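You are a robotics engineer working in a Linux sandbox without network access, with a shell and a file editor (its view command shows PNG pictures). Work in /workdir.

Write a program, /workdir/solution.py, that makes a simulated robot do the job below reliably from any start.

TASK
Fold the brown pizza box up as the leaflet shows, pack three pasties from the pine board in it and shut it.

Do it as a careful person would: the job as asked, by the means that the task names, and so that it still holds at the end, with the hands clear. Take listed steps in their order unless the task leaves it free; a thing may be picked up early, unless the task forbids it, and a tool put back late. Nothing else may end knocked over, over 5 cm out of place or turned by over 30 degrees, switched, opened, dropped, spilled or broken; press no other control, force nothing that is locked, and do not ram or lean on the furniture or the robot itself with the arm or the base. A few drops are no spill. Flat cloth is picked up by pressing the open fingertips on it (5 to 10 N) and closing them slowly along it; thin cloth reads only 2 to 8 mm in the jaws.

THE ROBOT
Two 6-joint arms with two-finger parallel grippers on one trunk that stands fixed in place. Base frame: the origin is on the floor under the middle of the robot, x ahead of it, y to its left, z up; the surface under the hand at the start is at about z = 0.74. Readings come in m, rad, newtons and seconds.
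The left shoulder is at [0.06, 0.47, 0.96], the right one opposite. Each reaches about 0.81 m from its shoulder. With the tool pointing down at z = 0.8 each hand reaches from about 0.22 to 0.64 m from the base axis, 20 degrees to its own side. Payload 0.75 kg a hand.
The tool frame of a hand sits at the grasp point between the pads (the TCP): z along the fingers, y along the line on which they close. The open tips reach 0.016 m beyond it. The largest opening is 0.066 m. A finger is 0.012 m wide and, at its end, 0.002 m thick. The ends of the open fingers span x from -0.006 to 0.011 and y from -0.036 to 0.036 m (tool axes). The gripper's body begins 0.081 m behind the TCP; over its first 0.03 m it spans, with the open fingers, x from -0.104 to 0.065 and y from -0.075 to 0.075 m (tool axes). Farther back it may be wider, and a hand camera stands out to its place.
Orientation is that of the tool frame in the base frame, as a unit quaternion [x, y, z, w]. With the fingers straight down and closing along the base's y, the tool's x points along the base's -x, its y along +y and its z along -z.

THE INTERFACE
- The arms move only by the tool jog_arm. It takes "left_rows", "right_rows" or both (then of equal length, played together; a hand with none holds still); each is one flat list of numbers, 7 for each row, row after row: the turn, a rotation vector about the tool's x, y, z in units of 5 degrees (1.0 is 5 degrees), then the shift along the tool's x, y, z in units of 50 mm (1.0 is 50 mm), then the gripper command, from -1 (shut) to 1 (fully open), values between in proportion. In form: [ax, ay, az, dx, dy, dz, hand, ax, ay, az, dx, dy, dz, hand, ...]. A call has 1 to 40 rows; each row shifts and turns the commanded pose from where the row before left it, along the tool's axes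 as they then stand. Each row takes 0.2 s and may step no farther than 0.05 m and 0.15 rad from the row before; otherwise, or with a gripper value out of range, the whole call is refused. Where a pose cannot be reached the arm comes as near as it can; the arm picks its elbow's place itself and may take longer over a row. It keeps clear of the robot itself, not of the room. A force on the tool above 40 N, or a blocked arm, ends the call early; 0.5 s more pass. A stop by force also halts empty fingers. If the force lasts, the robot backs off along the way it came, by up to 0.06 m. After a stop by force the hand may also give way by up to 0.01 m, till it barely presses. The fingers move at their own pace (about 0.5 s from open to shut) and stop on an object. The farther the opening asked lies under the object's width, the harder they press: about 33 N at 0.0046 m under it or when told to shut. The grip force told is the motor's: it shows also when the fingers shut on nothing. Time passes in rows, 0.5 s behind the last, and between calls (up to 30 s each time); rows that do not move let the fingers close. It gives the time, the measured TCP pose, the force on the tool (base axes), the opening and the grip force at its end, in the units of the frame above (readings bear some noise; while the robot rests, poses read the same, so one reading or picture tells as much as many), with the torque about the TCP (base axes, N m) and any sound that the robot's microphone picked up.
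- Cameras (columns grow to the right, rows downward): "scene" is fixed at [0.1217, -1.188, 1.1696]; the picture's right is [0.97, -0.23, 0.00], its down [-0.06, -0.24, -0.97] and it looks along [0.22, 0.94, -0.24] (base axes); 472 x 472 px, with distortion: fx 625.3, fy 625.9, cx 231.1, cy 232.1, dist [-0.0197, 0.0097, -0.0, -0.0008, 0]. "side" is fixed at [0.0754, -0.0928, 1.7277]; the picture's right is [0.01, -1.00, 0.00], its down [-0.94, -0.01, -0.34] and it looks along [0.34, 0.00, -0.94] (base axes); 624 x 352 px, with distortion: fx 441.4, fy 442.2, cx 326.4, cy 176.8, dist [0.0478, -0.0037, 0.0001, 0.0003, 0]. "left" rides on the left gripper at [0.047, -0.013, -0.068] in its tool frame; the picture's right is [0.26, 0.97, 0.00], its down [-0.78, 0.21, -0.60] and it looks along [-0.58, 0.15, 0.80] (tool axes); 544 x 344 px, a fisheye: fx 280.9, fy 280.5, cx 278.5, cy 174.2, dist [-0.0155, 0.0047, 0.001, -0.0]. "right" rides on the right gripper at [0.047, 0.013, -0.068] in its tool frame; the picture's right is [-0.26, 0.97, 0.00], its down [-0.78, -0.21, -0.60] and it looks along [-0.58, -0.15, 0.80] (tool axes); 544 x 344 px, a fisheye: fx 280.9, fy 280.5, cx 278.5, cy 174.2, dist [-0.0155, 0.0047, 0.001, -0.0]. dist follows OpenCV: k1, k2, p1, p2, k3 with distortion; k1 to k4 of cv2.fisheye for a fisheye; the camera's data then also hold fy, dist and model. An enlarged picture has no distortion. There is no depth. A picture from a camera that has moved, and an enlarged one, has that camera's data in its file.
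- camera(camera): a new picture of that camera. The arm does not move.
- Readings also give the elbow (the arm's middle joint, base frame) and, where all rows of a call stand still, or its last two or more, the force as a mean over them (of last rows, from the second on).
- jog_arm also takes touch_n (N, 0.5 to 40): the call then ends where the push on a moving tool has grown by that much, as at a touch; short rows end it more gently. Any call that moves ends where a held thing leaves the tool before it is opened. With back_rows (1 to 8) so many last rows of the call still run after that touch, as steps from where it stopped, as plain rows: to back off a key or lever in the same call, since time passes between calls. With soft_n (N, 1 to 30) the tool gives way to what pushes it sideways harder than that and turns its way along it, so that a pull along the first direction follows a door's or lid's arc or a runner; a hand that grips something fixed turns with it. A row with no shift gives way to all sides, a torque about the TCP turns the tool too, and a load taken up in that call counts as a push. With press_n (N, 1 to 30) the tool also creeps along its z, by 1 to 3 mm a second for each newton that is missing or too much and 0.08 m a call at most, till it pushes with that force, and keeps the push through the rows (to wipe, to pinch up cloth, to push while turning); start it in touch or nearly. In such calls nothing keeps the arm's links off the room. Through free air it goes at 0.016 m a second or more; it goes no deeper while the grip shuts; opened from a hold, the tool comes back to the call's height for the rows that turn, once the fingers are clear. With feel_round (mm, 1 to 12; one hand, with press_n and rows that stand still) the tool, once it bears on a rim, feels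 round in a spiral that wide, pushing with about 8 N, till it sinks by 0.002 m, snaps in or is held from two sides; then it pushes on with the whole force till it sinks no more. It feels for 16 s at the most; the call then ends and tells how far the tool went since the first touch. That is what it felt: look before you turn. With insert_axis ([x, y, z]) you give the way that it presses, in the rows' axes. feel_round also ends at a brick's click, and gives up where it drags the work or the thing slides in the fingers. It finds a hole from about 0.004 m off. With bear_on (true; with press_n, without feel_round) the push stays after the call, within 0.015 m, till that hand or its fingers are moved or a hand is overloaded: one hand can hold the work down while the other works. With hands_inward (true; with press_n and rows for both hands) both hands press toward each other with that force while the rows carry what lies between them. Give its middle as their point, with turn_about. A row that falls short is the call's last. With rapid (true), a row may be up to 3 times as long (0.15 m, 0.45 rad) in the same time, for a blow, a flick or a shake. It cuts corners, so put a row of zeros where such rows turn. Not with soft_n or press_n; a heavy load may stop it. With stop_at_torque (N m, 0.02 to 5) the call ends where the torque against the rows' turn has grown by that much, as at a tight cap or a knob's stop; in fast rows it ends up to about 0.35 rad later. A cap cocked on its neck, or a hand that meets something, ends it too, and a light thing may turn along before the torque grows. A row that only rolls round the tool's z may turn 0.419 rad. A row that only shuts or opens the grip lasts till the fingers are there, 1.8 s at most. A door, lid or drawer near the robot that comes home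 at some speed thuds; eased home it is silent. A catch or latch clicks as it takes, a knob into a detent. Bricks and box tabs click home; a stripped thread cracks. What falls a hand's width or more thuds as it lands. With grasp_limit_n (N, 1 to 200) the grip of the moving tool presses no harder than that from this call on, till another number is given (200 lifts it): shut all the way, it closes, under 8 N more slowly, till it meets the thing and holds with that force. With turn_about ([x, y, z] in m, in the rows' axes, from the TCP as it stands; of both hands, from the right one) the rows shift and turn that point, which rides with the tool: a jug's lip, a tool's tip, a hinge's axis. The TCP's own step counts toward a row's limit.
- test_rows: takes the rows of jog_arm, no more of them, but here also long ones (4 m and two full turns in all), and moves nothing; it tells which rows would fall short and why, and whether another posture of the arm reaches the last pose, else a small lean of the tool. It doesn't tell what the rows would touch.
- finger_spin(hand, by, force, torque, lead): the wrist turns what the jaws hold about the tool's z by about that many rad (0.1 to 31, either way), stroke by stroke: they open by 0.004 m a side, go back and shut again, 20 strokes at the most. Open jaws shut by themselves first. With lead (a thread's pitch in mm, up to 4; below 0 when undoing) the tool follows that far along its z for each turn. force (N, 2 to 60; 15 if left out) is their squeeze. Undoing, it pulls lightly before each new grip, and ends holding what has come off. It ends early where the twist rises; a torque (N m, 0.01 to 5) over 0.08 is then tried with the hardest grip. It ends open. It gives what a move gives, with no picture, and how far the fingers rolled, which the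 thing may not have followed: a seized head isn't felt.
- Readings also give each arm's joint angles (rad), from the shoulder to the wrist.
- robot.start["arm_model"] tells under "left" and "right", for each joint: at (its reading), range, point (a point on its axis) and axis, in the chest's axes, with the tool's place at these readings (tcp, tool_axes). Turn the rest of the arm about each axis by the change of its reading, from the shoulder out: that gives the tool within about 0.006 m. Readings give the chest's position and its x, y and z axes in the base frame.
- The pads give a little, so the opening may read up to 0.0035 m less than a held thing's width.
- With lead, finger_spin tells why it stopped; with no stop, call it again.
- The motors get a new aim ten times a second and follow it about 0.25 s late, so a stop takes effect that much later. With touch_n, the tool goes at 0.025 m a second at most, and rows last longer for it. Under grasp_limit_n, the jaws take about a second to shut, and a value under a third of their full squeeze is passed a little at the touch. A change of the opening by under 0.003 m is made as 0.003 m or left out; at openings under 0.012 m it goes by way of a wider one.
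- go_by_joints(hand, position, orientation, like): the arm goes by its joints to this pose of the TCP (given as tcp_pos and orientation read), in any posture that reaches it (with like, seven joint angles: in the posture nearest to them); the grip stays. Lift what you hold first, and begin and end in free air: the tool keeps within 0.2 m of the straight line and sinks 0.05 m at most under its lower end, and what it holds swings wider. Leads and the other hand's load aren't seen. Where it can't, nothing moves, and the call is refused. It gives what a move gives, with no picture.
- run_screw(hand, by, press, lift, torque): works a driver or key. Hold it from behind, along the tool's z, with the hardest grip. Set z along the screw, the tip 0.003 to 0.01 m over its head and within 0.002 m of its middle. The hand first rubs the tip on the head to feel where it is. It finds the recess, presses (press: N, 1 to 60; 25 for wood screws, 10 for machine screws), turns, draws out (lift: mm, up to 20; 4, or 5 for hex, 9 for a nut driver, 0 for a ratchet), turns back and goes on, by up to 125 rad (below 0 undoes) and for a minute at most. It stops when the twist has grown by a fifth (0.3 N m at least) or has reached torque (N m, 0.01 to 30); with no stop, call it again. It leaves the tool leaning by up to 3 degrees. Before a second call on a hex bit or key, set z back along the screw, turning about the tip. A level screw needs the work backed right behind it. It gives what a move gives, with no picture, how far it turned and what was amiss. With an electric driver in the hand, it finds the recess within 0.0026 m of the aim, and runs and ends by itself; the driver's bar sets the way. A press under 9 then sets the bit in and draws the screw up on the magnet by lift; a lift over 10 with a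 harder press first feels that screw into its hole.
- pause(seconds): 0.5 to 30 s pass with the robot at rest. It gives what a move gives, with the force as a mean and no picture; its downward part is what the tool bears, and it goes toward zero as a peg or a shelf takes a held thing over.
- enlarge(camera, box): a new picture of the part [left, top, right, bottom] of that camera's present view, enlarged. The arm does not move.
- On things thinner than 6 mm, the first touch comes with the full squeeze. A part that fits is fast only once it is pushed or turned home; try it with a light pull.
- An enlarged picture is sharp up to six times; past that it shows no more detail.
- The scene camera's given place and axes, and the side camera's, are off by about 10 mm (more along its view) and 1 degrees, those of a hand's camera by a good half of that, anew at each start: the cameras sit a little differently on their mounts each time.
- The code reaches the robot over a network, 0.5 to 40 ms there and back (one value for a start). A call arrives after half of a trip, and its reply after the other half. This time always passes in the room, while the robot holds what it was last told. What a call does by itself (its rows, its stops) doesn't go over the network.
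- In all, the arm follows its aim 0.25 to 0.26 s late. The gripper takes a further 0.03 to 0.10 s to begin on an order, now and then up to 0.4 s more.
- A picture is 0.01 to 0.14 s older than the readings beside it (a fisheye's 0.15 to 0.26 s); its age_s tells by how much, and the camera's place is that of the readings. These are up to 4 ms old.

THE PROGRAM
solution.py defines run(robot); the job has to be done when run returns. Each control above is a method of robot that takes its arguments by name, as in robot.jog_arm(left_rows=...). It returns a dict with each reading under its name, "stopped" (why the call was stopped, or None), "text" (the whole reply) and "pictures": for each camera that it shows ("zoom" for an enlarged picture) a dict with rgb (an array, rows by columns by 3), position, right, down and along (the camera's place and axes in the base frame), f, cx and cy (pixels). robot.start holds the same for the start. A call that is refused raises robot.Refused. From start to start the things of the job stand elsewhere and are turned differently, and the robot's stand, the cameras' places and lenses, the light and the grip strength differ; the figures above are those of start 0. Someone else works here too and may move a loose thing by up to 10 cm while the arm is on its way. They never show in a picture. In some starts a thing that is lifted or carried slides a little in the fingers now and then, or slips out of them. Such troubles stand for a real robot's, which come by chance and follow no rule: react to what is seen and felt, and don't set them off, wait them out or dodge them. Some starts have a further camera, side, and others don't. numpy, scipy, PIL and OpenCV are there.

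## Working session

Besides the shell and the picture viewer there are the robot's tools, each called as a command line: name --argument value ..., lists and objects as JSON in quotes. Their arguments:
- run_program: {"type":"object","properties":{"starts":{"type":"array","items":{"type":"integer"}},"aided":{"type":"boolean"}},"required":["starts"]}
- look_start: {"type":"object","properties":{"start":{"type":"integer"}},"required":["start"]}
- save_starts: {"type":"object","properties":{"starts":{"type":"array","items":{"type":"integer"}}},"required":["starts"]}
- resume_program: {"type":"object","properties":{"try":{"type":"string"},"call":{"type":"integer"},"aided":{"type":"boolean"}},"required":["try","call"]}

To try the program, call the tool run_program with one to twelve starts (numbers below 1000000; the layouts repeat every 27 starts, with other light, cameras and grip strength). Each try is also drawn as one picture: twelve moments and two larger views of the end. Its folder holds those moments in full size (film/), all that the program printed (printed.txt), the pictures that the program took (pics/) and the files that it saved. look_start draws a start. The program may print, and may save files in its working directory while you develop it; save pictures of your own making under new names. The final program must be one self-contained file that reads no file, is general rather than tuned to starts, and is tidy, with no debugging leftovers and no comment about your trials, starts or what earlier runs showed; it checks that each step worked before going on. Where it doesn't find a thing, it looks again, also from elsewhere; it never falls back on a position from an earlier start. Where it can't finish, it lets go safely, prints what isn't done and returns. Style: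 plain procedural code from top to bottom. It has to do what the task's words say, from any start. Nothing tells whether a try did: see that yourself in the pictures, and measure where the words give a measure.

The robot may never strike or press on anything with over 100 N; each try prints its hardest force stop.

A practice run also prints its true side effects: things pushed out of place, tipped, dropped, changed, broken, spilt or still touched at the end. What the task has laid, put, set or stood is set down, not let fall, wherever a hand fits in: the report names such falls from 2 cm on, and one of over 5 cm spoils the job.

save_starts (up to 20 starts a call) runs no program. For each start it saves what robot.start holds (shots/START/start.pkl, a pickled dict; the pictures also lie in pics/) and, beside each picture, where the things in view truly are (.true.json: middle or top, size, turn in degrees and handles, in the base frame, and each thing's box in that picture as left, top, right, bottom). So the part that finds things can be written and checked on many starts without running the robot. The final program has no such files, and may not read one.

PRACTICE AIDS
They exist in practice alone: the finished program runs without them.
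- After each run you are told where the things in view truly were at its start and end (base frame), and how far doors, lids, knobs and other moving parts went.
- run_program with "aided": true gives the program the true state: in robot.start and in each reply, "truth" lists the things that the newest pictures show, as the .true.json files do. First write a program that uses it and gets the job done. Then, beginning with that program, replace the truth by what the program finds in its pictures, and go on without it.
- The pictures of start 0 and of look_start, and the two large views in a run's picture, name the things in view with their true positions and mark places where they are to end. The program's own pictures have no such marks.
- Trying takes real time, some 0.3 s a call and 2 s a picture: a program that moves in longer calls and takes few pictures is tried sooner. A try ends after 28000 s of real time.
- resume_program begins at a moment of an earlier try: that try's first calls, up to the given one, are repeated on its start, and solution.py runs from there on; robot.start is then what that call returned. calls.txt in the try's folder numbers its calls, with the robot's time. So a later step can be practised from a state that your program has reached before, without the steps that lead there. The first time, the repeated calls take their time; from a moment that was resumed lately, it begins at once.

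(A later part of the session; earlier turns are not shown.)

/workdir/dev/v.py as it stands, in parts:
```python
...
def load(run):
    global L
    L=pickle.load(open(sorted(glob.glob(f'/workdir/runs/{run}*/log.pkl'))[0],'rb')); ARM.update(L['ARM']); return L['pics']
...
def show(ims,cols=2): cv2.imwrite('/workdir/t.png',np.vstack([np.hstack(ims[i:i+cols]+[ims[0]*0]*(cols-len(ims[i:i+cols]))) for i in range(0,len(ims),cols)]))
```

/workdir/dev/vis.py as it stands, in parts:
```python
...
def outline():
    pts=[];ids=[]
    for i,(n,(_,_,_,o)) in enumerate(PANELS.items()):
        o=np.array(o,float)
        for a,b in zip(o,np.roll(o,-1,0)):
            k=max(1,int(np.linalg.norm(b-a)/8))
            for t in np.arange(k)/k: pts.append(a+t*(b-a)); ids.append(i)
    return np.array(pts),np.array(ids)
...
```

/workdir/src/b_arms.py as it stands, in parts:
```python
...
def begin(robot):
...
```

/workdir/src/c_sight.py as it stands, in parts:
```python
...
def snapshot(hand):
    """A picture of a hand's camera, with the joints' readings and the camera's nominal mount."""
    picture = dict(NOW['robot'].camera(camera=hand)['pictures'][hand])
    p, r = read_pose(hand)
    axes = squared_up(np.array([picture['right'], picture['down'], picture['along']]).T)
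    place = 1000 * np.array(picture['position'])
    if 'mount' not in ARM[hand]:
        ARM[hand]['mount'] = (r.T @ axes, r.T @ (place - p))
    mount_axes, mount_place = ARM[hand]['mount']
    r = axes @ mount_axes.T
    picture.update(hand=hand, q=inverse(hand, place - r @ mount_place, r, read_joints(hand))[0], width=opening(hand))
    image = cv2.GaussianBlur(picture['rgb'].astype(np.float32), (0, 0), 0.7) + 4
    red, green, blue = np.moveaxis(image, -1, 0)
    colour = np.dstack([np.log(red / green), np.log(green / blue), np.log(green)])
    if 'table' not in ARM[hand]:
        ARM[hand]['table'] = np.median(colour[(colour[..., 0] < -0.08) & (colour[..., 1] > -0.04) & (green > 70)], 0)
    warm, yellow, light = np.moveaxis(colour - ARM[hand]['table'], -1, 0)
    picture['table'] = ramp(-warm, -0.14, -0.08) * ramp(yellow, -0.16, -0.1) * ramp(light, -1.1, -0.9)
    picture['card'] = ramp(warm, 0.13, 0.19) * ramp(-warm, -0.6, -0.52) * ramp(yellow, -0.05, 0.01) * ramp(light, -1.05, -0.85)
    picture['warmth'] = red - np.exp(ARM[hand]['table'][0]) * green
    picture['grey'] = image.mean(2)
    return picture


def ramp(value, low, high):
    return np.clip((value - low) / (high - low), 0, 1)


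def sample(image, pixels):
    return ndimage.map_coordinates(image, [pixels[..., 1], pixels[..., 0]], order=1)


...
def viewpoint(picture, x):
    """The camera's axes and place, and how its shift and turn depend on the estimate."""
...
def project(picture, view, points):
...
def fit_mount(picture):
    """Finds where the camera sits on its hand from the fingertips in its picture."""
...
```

View /workdir/t.png

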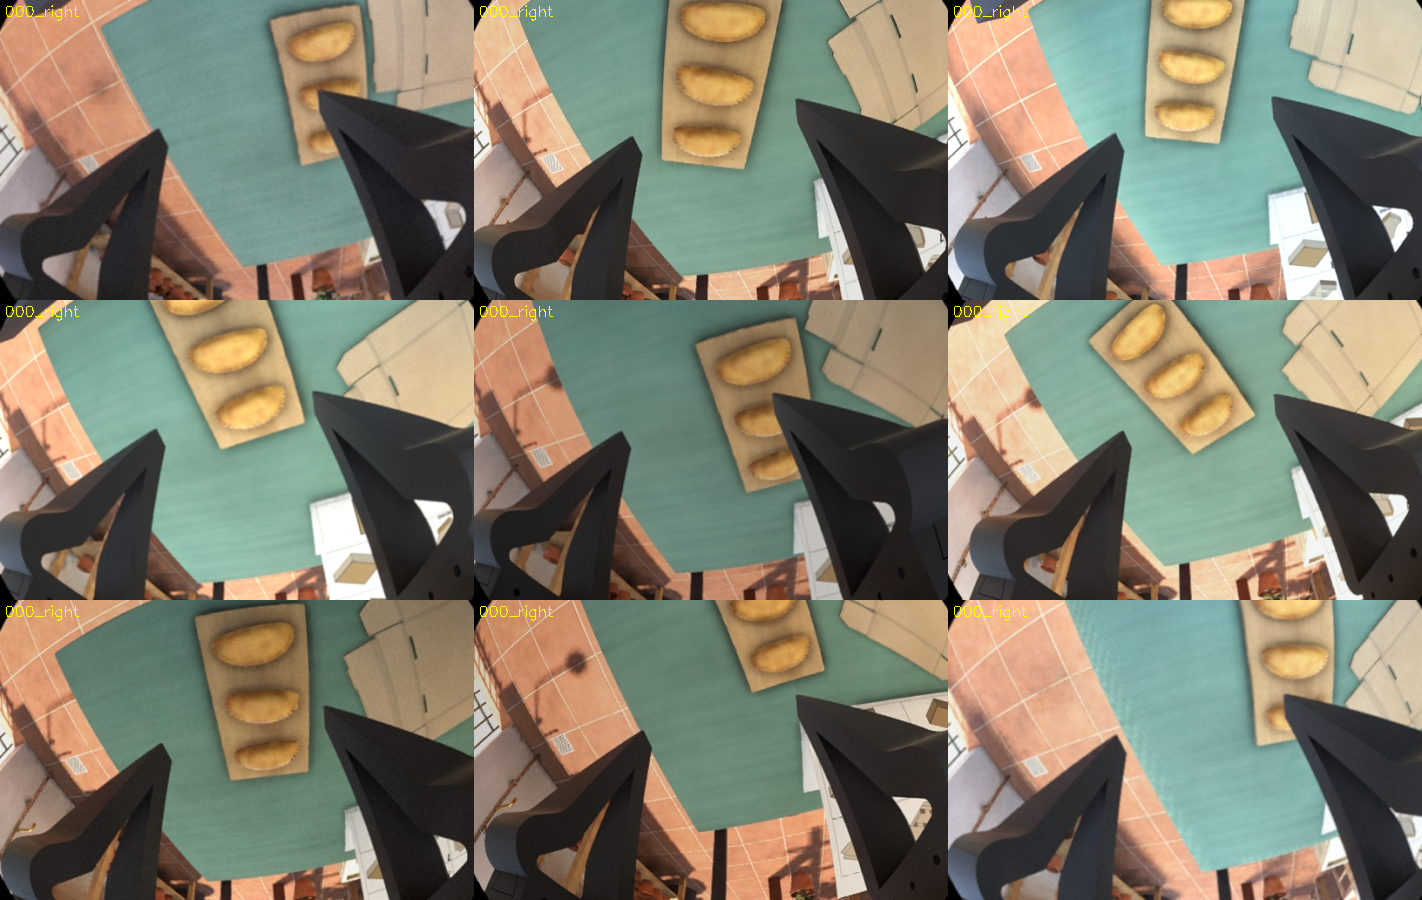

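```bash
cd /workdir; cat > dev/x.py <<'E'
exec(open('/workdir/dev/v.py').read())
import json
class F:
    def __init__(s,st): s.start=st
    def camera(s,camera): return s.start
def shot(s):
    st=pickle.load(open(f'/workdir/shots/{s}/start.pkl','rb')); ARM.clear(); begin(F(st)); p=snapshot('right'); fit_mount(p)
    T=[]
    for f in glob.glob(f'/workdir/shots/{s}/pics/*.true.json'):
        t=json.load(open(f)); T+=t if isinstance(t,list) else t.get('things',t)
    return p,sorted({tuple(t['centre']):t for t in T if t['name']=='pasty'}.values(),key=lambda t:t['centre'])
if __name__=='__main__':
  ims=[]
  for s in (0,5,7,13,18,22,31,36,38):
    p,P=shot(s)
    im=cv2.GaussianBlur(p['rgb'].astype(np.float32),(0,0),0.7)+4; r,g,b=np.moveaxis(im,-1,0)
    c=np.dstack([np.log(r/g),np.log(g/b),np.log(g)])-ARM['right']['table']
    ims.append(cv2.applyColorMap(np.uint8(np.clip((c[...,1]+0.1)/1.0,0,1)*255),cv2.COLORMAP_TURBO)[:230,130:460])
    m=c[...,1]>0.45; print(s,np.percentile(c[m],[5,50,95],0).round(2).T.tolist())
  ims=[cv2.resize(i,None,fx=1.4,fy=1.4) for i in ims]; show(ims,3)
E
cp dev/x.py dev/p.py; python3 dev/x.py
```

```text
0 [[0.49, 0.56, 0.67], [0.45, 0.5, 0.58], [-0.59, -0.16, 0.14]]
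5 [[0.48, 0.54, 0.67], [0.45, 0.5, 0.6], [-0.57, -0.05, 0.14]]
7 [[0.48, 0.54, 0.63], [0.45, 0.49, 0.55], [-0.44, -0.02, 0.15]]
13 [[0.47, 0.53, 0.61], [0.45, 0.49, 0.57], [-0.39, -0.02, 0.17]]
18 [[0.49, 0.54, 0.67], [0.46, 0.5, 0.59], [-0.55, 0.02, 0.17]]
22 [[0.46, 0.52, 0.61], [0.46, 0.51, 0.56], [-0.45, -0.1, 0.08]]
31 [[0.53, 0.56, 0.68], [0.46, 0.51, 0.62], [-0.62, -0.04, 0.14]]
36 [[0.52, 0.55, 0.92], [0.46, 0.49, 0.57], [-0.97, 0.07, 0.2]]
38 [[0.48, 0.55, 0.64], [0.45, 0.48, 0.54], [-0.47, -0.12, 0.11]]
```

View /workdir/t.png

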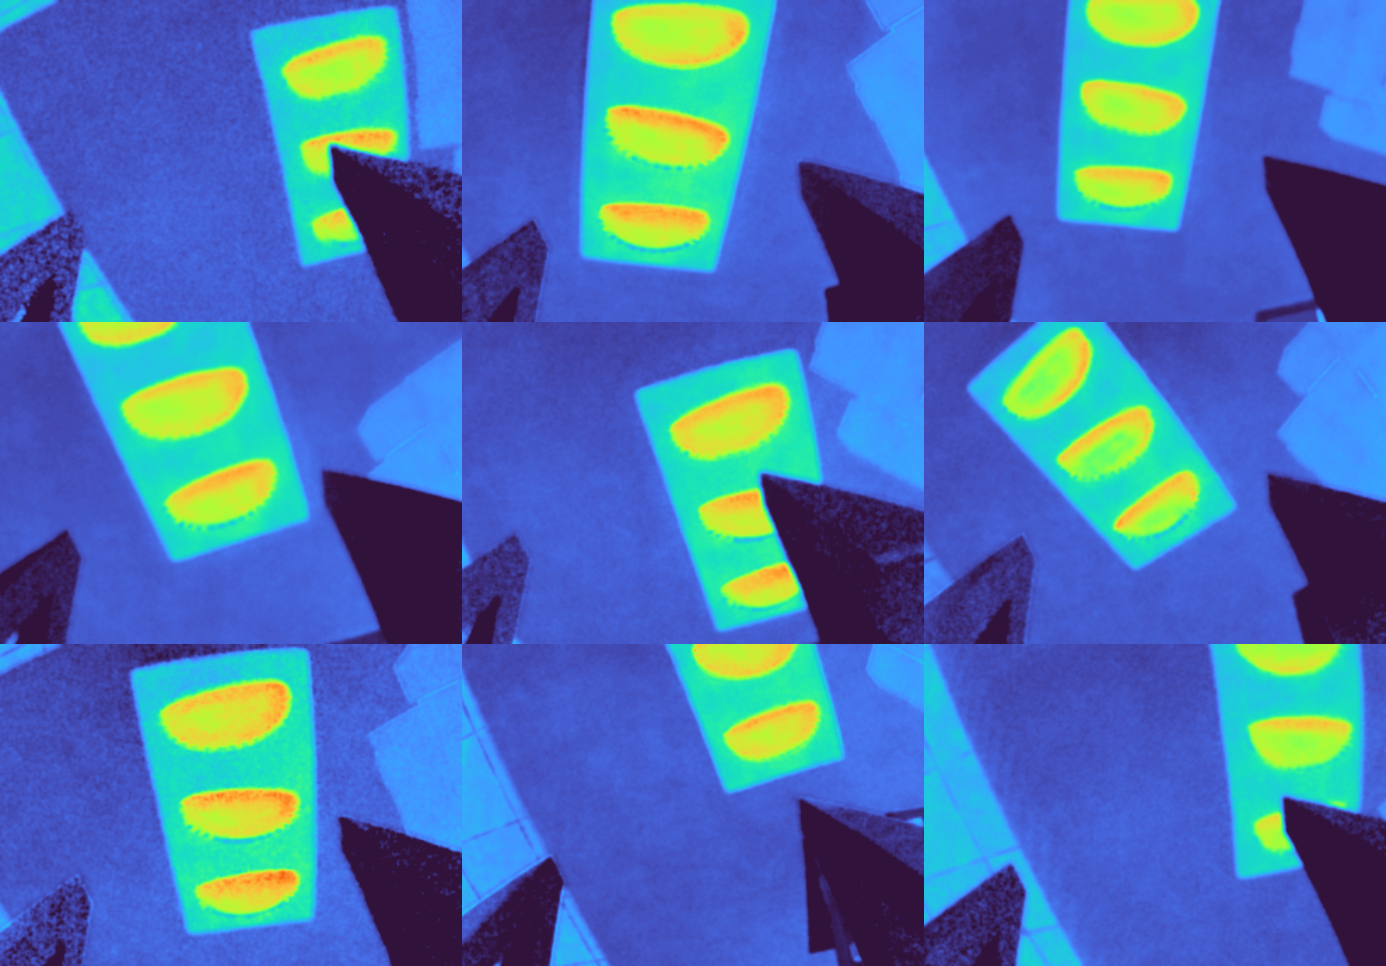

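```bash
cd /workdir; python3 - <<'E'
s=open('src/c_sight.py').read()
s=s.replace("    picture['warmth'] =","    picture['pasty'] = ramp(yellow, 0.34, 0.4) * ramp(warm, 0.3, 0.4) * ramp(-warm, -0.85, -0.75) * ramp(light, -1.2, -1)\n    picture['warmth'] =")
open('src/c_sight.py','w').write(s)
E
cat > src/i_pack.py <<'E'
# ---------------------------------------------------------------- the pasties

def pasties_in(picture, z):
    """The pasties that a picture shows, taken to lie z over the table; each with its place, yaw, size and outline."""
    cell, corner = 1.5, np.array([190, -520])
    grid = np.mgrid[0:300, 0:480].transpose(1, 2, 0) * cell + corner
    pixels = project(picture, viewpoint(picture, EST['x'])[0], np.dstack([grid, np.full(grid.shape[:2], TABLE + z + 9)]))
    mask = ndimage.binary_fill_holes(ndimage.binary_opening(sample(picture['pasty'], pixels) > 0.5, iterations=2))
    labels, count = ndimage.label(mask)
    table, found = sample(picture['table'], pixels), []
    for label in range(1, count + 1):
        blob = labels == label
        points = grid[blob]
        if len(points) * cell ** 2 < 700:
            continue
        axes = np.linalg.eigh(np.cov(points.T))[1][:, ::-1]
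        low, high = (points @ axes).min(0), (points @ axes).max(0)
        around = ndimage.binary_dilation(blob, iterations=6) & ~ndimage.binary_dilation(blob, iterations=3)
        found.append(dict(place=axes @ (low + high) / 2, yaw=np.degrees(np.arctan2(axes[1, 0], axes[0, 0])) % 180,
                          size=high - low + cell, points=points, on_table=table[around].mean() > 0.6))
    return found
E
cat > dev/x.py <<'E'
exec(open('/workdir/dev/p.py').read().split("if __name__")[0])
for s in range(0,40):
    p,P=shot(s); o=''
    for f in pasties_in(p,12):
        t=min(P,key=lambda t:np.hypot(*(np.array(t['centre'][:2])*1e3-f['place'])))
        o+=f" | {(f['place']-np.array(t['centre'][:2])*1e3).round().astype(int).tolist()} {(f['yaw']-t['yaw']+90)%180-90:.0f} {f['size'][0]:.0f}x{f['size'][1]:.0f}"+'T'*int(f['on_table'])
    print(s,o)
E
python3 dev/x.py
```

```text
0  | [-16, -9] 4 90x43 | [-24, -6] 7 87x34 | [-28, -27] -28 44x38
1  | [-4, -13] -2 93x38 | [-10, -14] -2 90x32 | [-10, -17] -2 91x33
2  | [-1, -21] 1 91x48 | [-3, -20] 2 91x45
3  | [1, -1] 2 93x46 | [-3, 4] 3 92x44 | [-4, 6] 3 91x44
4  | [-4, -3] 1 91x46 | [-8, -4] 1 90x42
5  | [3, -1] 2 94x47 | [1, 4] 3 93x43 | [1, 6] 3 93x45
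6  | [-2, -4] -12 87x33 | [-11, 6] 5 92x44 | [-14, 6] 1 91x44
7  | [14, -3] 0 91x41 | [11, -2] 0 93x45 | [10, 1] 0 92x44
8  | [-4, -2] -2 92x47 | [-10, -5] 4 92x44
9  | [-2, 15] 3 93x47 | [-5, 20] 3 92x46 | [-7, 24] 2 92x46
10  | [7, -19] -17 83x34 | [-4, -12] 3 90x42 | [-8, -13] 1 85x44
11  | [0, -14] 2 89x45 | [-5, -11] 5 90x43
12  | [-12, 3] -5 93x41 | [-19, 4] -1 92x42
13  | [24, -26] -28 58x19 | [9, -6] 1 92x47 | [5, -4] 1 91x44
14  | [-2, -6] -17 75x23 | [-16, 3] 0 93x45 | [-22, 1] -1 90x42
15  | [9, 12] -2 94x47 | [6, 6] -2 94x42
16  | [5, -3] 1 91x45 | [3, -1] 2 92x43 | [4, -1] -1 90x44
17  | [-11, -10] 4 89x44 | [-18, -9] 8 89x42
18  | [5, -6] -0 92x47 | [-1, -24] -25 65x47 | [3, -21] -13 74x50
19  | [-8, 0] 1 93x46 | [-12, -1] 2 91x43 | [-15, -14] -8 70x43
20  | [-1, 4] -2 92x44 | [-4, -1] -6 92x41
21  | [-5, 10] 0 92x46 | [-8, 12] 0 94x43 | [-12, 12] -1 92x45
22  | [5, -16] 6 91x45 | [2, -13] -2 92x47 | [-3, -8] 4 93x42
23  | [6, -3] 3 91x46
24  | [20, -12] 3 92x46 | [13, -9] -3 91x36 | [13, -7] -0 93x33
25  | [3, 0] -1 84x24 | [-12, 1] -1 92x43 | [-16, 1] -1 91x41
26  | [5, -3] 2 93x48 | [1, -3] 4 93x44
27  | [-15, -10] -3 89x44 | [-20, -6] 6 90x44 | [-25, -20] -5 58x41
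28  | [-1, -9] -2 93x38 | [-6, -9] -1 92x33 | [-3, -10] -1 92x42
29  | [7, -13] 1 92x47 | [5, -11] 2 93x45 | [5, -10] 3 93x44
30  | [0, -2] 1 92x47 | [-4, 3] 8 93x46
31  | [-3, -4] 0 92x47 | [-8, -4] 1 90x43 | [-11, -4] -0 91x44
32  | [1, -1] 4 93x48 | [-2, 1] 4 94x44
33  | [-10, 2] 3 92x47 | [-14, 6] 3 92x43
34  | [5, -7] 1 91x47 | [2, -3] 3 91x43
35  | [-2, -1] -2 92x47 | [-6, -4] 1 92x44 | [-11, -10] -3 90x43
36  | [10, 1] -7 90x34 | [1, 11] 5 94x45
37  | [-2, -14] 2 90x47 | [-7, -12] 3 91x44
38  | [8, -19] -7 77x25 | [-7, -11] 5 86x42
39  | [-21, 4] 2 93x40
```

```bash
cd /workdir; ls; wc -l src/*.py dev/*.py; cat src/a_base.py src/b_arms.py
```

```text
dev
leaf.png
m_scene0.png
m_scene1.png
m_scene2.png
m_side0.png
m_side1.png
m_side2.png
pics
runs
shots
solution.py
src
start0
summ.py
t.png
tops0.png
tops1.png
  167 src/a_base.py
  196 src/b_arms.py
  247 src/c_sight.py
   60 src/d_start.py
  173 src/e_walls.py
   83 src/f_front.py
   97 src/g_lid.py
   21 src/i_pack.py
   45 src/k_shut.py
   12 dev/cal1.py
   31 dev/cal2.py
   25 dev/cam.py
    5 dev/crop.py
   20 dev/f1.py
   61 dev/f2.py
   27 dev/geo.py
   54 dev/h.py
   27 dev/kin.py
    6 dev/lg.py
   15 dev/mont.py
   21 dev/mosaic.py
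   81 dev/off.py
   20 dev/p.py
   26 dev/reach.py
   22 dev/sysid.py
   17 dev/sysid2.py
   16 dev/sysid3.py
   11 dev/t1.py
   19 dev/t2.py
    5 dev/t3.py
   14 dev/t4.py
   22 dev/tops.py
   22 dev/v.py
  117 dev/vis.py
    2 dev/w.py
    7 dev/x.py
 1794 total
"""Folds the pizza box as the leaflet shows, packs three pasties in it and shuts it.

Lengths are in mm and angles in degrees unless a name says otherwise. The box frame has its origin on the table
under the middle of the box's bottom, u across the box (away from the robot), v toward the lid and z up.
"""
import re

import cv2
import numpy as np
from scipy import ndimage
from scipy.spatial.transform import Rotation

HANDS = ('left', 'right')
SIDE = {'left': 1, 'right': -1}
TABLE = 740.0
OPEN = 66.0
DOWN = np.diag([-1.0, 1.0, -1.0])

NOW = {}      # the robot and its latest readings
ARM = {}      # each arm's model
AIM = {}      # what each hand was last told
EST = {}      # estimate of the arms' errors and of the box, with its covariance


class Trouble(Exception):
    """A step did not go as it should."""


def turn(axis, angle):
    x, y, z = axis
    k = np.array([[0, -z, y], [z, 0, -x], [-y, x, 0]], float)
    a = np.radians(angle)
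    return np.eye(3) + np.sin(a) * k + (1 - np.cos(a)) * k @ k


def rx(angle):
    return turn((1, 0, 0), angle)


def ry(angle):
    return turn((0, 1, 0), angle)


def rz(angle):
    return turn((0, 0, 1), angle)


def to_rotvec(matrix):
    return Rotation.from_matrix(matrix).as_rotvec()


def from_rotvec(vector):
    return Rotation.from_rotvec(vector).as_matrix()


def squared_up(matrix):
    u, _, vt = np.linalg.svd(np.array(matrix, float))
    return u @ vt


def cosd(angle):
    return np.cos(np.radians(angle))


def sind(angle):
    return np.sin(np.radians(angle))


# ---------------------------------------------------------------- the blank

def mirrored(points):
    return [(-u, v) for u, v in points]


def symmetric(points):
    return points + mirrored(points)[::-1]


def blank():
    """Panels of the flat blank: name -> (parent, point on the crease, axis of the crease, outline)."""
    panels = {
        'bottom': (None, None, None, symmetric([(91.5, -96.5), (91.5, 96.5)])),
        'front': ('bottom', (0, -96.5), (-1, 0), symmetric([(92, -144.5), (92, -96.5)])),
        'rim': ('front', (0, -144.5), (-1, 0), symmetric([(87.5, -151.4), (87.5, -144.5)])),
        'inner': ('rim', (0, -151.4), (-1, 0), symmetric(
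            [(33, -196.5), (35, -199.5), (66, -199.5), (68, -196.5), (85.5, -196.5), (87.5, -151.4)])),
        'back': ('bottom', (0, 96.5), (1, 0), symmetric([(90, 96.5), (90, 144.8)])),
        'lid': ('back', (0, 144.8), (1, 0), symmetric([(87, 144.8), (87, 328)])),
        'flap': ('lid', (0, 328), (1, 0), symmetric([(81, 328), (71, 368)])),
    }
    wall = [(91.5, -93.2), (139.5, -93.2), (139.5, 93.2), (91.5, 93.2)]
    front_ear = [(94.5, -93.2), (94.5, -153.5), (128, -153.5), (138, -133.5), (138, -93.2)]
    back_ear = [(94.5, 93.2), (94.5, 149), (128, 149), (138, 129), (138, 93.2)]
    wing = [(87, 152.5), (95, 154), (102, 158.5), (110, 165.5), (117, 175), (123, 185), (127.5, 196),
            (127.5, 305), (87, 320)]
    for s, name, side in ((-1, 'near', mirrored), (1, 'far', list)):
        panels[name] = ('bottom', (s * 91.5, 0), (0, -s), side(wall))
        panels[name + ' front ear'] = (name, (0, -93.2), (-1, 0), side(front_ear))
        panels[name + ' back ear'] = (name, (0, 93.2), (1, 0), side(back_ear))
        panels[name + ' wing'] = ('lid', (s * 87, 0), (0, -s), side(wing))
    return panels


def along_outlines(step, offset):
    """Points on all panels' outlines, with their directions and their panels' numbers."""
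    points, directions, owners = [], [], []
    for i, panel in enumerate(PANELS.values()):
        corners = np.array(panel[3], float)
        for a, b in zip(corners, np.roll(corners, -1, 0)):
            length = np.linalg.norm(b - a)
            n = max(1, round(length / step))
            for t in (np.arange(n) + offset) / n:
                points.append([*(a + t * (b - a)), 0])
                directions.append([*((b - a) / length), 0])
                owners.append(i)
    return np.array(points), np.array(directions), np.array(owners)


PANELS = blank()
NAMES = list(PANELS)
CARD = 3.0
EDGE_POINTS, EDGE_DIRECTIONS, EDGE_OWNERS = along_outlines(5, 0.5)
RING_POINTS, _, RING_OWNERS = along_outlines(8, 0)

# Where things stand in the estimate: for each arm its joints' offsets (rad), its foot's shift and its camera's
# shift and turn (rad); the box's place and yaw; the creases' angles; what is left over in a single picture.
SLOT = {'left': 0, 'right': 15, 'x': 30, 'y': 31, 'yaw': 32, **{n: 32 + i for i, n in enumerate(NAMES) if i}}
SPARE = 32 + len(NAMES)


def known(name):
    return EST['x'][SLOT[name]]


def expect(name, value=None, spread=0.0):
    """Says what one of the box's figures should now be, and how unsure that is."""
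    i = SLOT[name]
    if value is None:
        EST['P'][i, i] += spread ** 2
    else:
        EST['x'][i] = value
        EST['P'][i, :] = EST['P'][:, i] = 0
        EST['P'][i, i] = spread ** 2 + 1e-4


def box_frame(x=None):
    x = EST['x'] if x is None else x
    return rz(x[SLOT['yaw']]), np.array([x[SLOT['x']], x[SLOT['y']], TABLE])


def panel_frames(x):
    """For each panel the turn and shift that take the flat blank's points to the base frame."""
    frames = {'bottom': box_frame(x)}
    for name in NAMES[1:]:
        parent, point, axis, _ = PANELS[name]
        fold, pivot = turn((*axis, 0), x[SLOT[name]]), np.array([*point, CARD / 2])
        r, t = frames[parent]
        frames[name] = (r @ fold, r @ (pivot - fold @ pivot) + t)
    return frames


def placed(frames, points, owners):
    r = np.array([f[0] for f in frames.values()])[owners]
    t = np.array([f[1] for f in frames.values()])[owners]
    return np.einsum('nij,nj->ni', r, points) + t


# ---------------------------------------------------------------- the arms

JOINTS = [0, 1, 3, 4, 5, 6]
STIFFNESS = np.array([50, 265, 227, 20, 50, 10.0])       # N m / rad


def forward(hand, q):
    """The tool's place and turn at these joint angles, the Jacobian and the joints' places."""
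    arm = ARM[hand]
    r, t, axes, points = np.eye(3), np.zeros(3), [], []
    for axis, point, angle in zip(arm['axes'], arm['points'], q - arm['at']):
        axes.append(r @ axis)
        points.append(r @ point + t)
        step = turn(axis, np.degrees(angle))
        r, t = r @ step, t + r @ (point - step @ point)
    p, axes, points = r @ arm['p'] + t, np.array(axes), np.array(points)
    return p, r @ arm['R'], np.vstack([np.cross(axes, p - points).T, axes.T]), points


def inverse(hand, p, r, q):
    """Joint angles near q for this pose, and whether they reach it."""
    scale = np.repeat([1e-3, 1], 3)
    for _ in range(60):
        p0, r0, jacobian, _ = forward(hand, q)
        error = np.r_[p - p0, to_rotvec(r @ r0.T)] * scale
        if np.abs(error).max() < 1e-6:
            break
        j = jacobian * scale[:, None]
        step = np.linalg.solve(j.T @ j + 1e-6 * np.eye(6), j.T @ error)
        q = q + step * min(1, 0.3 / np.abs(step).max())
    low, high = ARM[hand]['range'].T
    return q, np.abs(error).max() < 1e-4 and (q > low).all() and (q < high).all()


def read_pose(hand):
    reading = NOW['reading']
    return 1000 * np.array(reading[hand + '_tcp_pos']), Rotation.from_quat(reading[hand + '_orientation']).as_matrix()


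def read_joints(hand):
    return inverse(hand, *read_pose(hand), np.array(NOW['reading'][hand + '_joint angles'])[JOINTS])[0]


def opening(hand):
    return 1000 * NOW['reading'][hand + '_width']


def true_pose(hand, q, x=None):
    """Where the tool is when the motors read q."""
    errors = (EST['x'] if x is None else x)[SLOT[hand]:]
    p, r, jacobian, _ = forward(hand, q + errors[:6])
    return p + errors[6:9], r, jacobian


def joints_for(hand, p, r, near):
    """What the motors must read for the tool to be at this pose, and whether they can."""
    errors = EST['x'][SLOT[hand]:]
    q, reached = inverse(hand, p - errors[6:9], r, near + errors[:6])
    return q - errors[:6], reached


def lead(hand, q, heading, force):
    """How far the soft joints' command has to lead against friction, weight and the force to be exerted."""
    _, _, jacobian, points = forward(hand, q)
    arm = np.hypot(*(points[4] - points[1])[:2]) / 1000 - 0.45
    forearm = np.hypot(*(points[4] - points[2])[:2]) / 1000 - 0.25
    friction = np.array([1.8, 13 + 26 * arm, 6.5 + 10 * forearm, 2.5, 2.5, 2.5])
    weight = np.array([0, -19 - 50 * arm, -7 - 40 * forearm, 0, 0, 0])
    return (heading * friction + weight + jacobian[:3].T @ force / STIFFNESS) / 1000


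def begin(robot):
    NOW.update(robot=robot, reading=robot.start, clicks=0)
    arm_spread = np.r_[np.radians([0.8, 0.5, 0.8, 2.5, 2.5, 2.5]), [3] * 3, [6] * 3, np.radians([0.5] * 3)]
    spread = np.r_[arm_spread, arm_spread, np.full(SPARE + 6 - 30, 0.01)]
    EST.update(x=np.zeros(SPARE + 6), P=np.diag(spread ** 2))
    chest = 1000 * np.array(robot.start['chest position'])
    for hand in HANDS:
        model = robot.start['arm_model'][hand]
        axes = np.array(model['axis'])[JOINTS]
        ARM[hand] = dict(at=np.array(model['at'])[JOINTS], range=np.array(model['range'])[JOINTS],
                         axes=axes / np.linalg.norm(axes, axis=1)[:, None],
                         points=1000 * np.array(model['point'])[JOINTS] + chest,
                         p=1000 * np.array(model['tcp']) + chest, R=squared_up(np.array(model['tool_axes']).T))
        p, q, still = read_pose(hand)[0], read_joints(hand), np.zeros(6)
        bias = inverse(hand, p, DOWN, q)[0] - q - lead(hand, q, still, np.zeros(3))
        AIM[hand] = dict(q=q, w=OPEN, F=np.zeros(3), heading=still, bias=bias, sent=(p, DOWN))


def aimed(hand):
    """The waypoint that a hand was last sent to."""
    p, r, _ = true_pose(hand, AIM[hand]['q'])
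    return dict(p=p, R=r, w=AIM[hand]['w'], F=AIM[hand]['F'])


def plan(paths, speed, spin):
    """Each hand's aims, row by row, through its waypoints; the hands pass their waypoints together."""
    aims = {hand: [AIM[hand]] for hand in paths}
    start = {hand: aimed(hand) for hand in paths}
    for i in range(max(map(len, paths.values()))):
        end = {hand: {**start[hand], 'rows': 1, **path[min(i, len(path) - 1)]} for hand, path in paths.items()}
        swing = {hand: to_rotvec(start[hand]['R'].T @ end[hand]['R']) for hand in paths}
        n = int(np.ceil(max(max(np.linalg.norm(end[h]['p'] - start[h]['p']) / speed, end[h]['rows'],
                                np.degrees(np.linalg.norm(swing[h])) / spin) for h in paths) - 1e-6))
        for t in np.arange(1, n + 1) / n:
            for hand in paths:
                a, b, last = start[hand], end[hand], aims[hand][-1]
                p, w, force = [a[k] + t * (np.asarray(b[k]) - a[k]) for k in 'pwF']
                q, reached = joints_for(hand, p, a['R'] @ from_rotvec(t * swing[hand]), last['q'])
                if not reached:
                    raise Trouble(f'the {hand} hand cannot reach {np.round(p)}')
                heading = np.clip(last['heading'] + (q - last['q']) / 0.001, -1, 1)
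                sent = forward(hand, q + lead(hand, q, heading, force) + last['bias'])[:2]
                aims[hand].append(dict(last, q=q, w=w, F=force, heading=heading, sent=sent, leg=i))
        start = end
    return aims


def as_rows(aims):
    """Rows for jog_arm, each with the aim that it leaves; too long a step is split."""
    rows = {hand: [] for hand in aims}
    for i in range(1, len(next(iter(aims.values())))):
        steps = {h: (a[i]['sent'][0] - a[i - 1]['sent'][0], to_rotvec(a[i - 1]['sent'][1].T @ a[i]['sent'][1]))
                 for h, a in aims.items()}
        n = int(max(max(np.linalg.norm(shift) / 49, np.linalg.norm(swing) / 0.148) for shift, swing in steps.values())) + 1
        for hand, (shift, swing) in steps.items():
            (p, r), aim = aims[hand][i - 1]['sent'], aims[hand][i]
            for _ in range(n):
                row = [*np.degrees(swing / n) / 5, *r.T @ shift / n / 50, np.clip(2 * aim['w'] / OPEN - 1, -1, 1)]
                p, r = p + shift / n, r @ from_rotvec(swing / n)
                rows[hand].append(([float(v) for v in row], dict(aim, sent=(p, r))))
    return rows


def move(speed=30, spin=7, wait=0, trim=False, carrying=False, **args):
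    """Moves the hands through their waypoints (left=[...], right=[...]) at speed mm and spin degrees a row.

    wait adds rows at rest; trim, for free air only, learns what is left of the arms' lag. Card that slides from
    between the fingers stops the robot; unless something is being carried, the move then goes on.
    """
    paths = {hand: args.pop(hand) for hand in HANDS if hand in args}
    resting = {hand: [aimed(hand)] for hand in HANDS if hand not in paths}
    rows = as_rows(plan(paths, speed, spin))
    for hand_rows in rows.values():
        row, aim = hand_rows[-1]
        hand_rows += [([0.0] * 6 + row[6:], aim)] * wait
    for first in range(0, len(next(iter(rows.values()))), 40):
        parts = {hand: hand_rows[first:first + 40] for hand, hand_rows in rows.items()}
        reply = NOW['robot'].jog_arm(**{h + '_rows': [v for row, _ in part for v in row] for h, part in parts.items()}, **args)
        NOW.update(reading=reply, clicks=NOW['clicks'] + sum(line.count('click') for line in reply['text'].split('\n') if 'heard' in line))
        stop = reply['stopped'] or ('out of reach' in reply['text'] and 'a pose was out of reach')
        row = re.search(r'stopped in row (\d+)', stop or '')
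        for hand, part in parts.items():
            AIM[hand] = part[min(int(row[1]), len(part)) - 1 if row else -1][1]
        if stop:
            for hand in HANDS if reply['stopped'] else parts:
                AIM[hand] = dict(AIM[hand], q=read_joints(hand), F=np.zeros(3), sent=read_pose(hand))
            if carrying or 'left the tool' not in stop:
                raise Trouble(stop)
            rest = {hand: path[min(AIM[hand]['leg'], len(path) - 1):] for hand, path in paths.items()}
            return move(speed, spin, wait, trim, **rest, **resting, **args)
    for hand in paths if trim else ():
        AIM[hand] = dict(AIM[hand], bias=AIM[hand]['bias'] + AIM[hand]['q'] - read_joints(hand))


def tip_offset(width, finger):
    return np.array([2.5, finger * width / 2, 16])


def at(point, r, width, finger=0, force=(0, 0, 0), rows=1, frame=None):
    """A waypoint: fingertip -1 or 1 (0: their middle) at a point of the box frame, pushing with a force."""
    axes, origin = frame or box_frame()
    return dict(p=origin + axes @ (point - r @ tip_offset(width, finger)), R=axes @ r, w=width,
                F=axes @ np.array(force, float), rows=rows)


def tip(hand, finger=0):
    """Where a fingertip is, in the box frame."""
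    p, r, _ = true_pose(hand, read_joints(hand))
    axes, origin = box_frame()
    return axes.T @ (p + r @ tip_offset(opening(hand), finger) - origin)


def across(hand, tilt=0, lean=20):
    """The tool's turn with the jaws across the box, leaning toward +u by tilt and toward its own arm by lean."""
    return ry(tilt) @ rx(-SIDE[hand] * lean) @ rz(-SIDE[hand] * 90) @ DOWN


def lengthwise(hand, tilt=0, lean=20):
    """The same with the jaws along the box."""
    return ry(tilt) @ rx(-SIDE[hand] * lean) @ DOWN


ROOM = (np.eye(3), np.array([0, 0, TABLE]))
```

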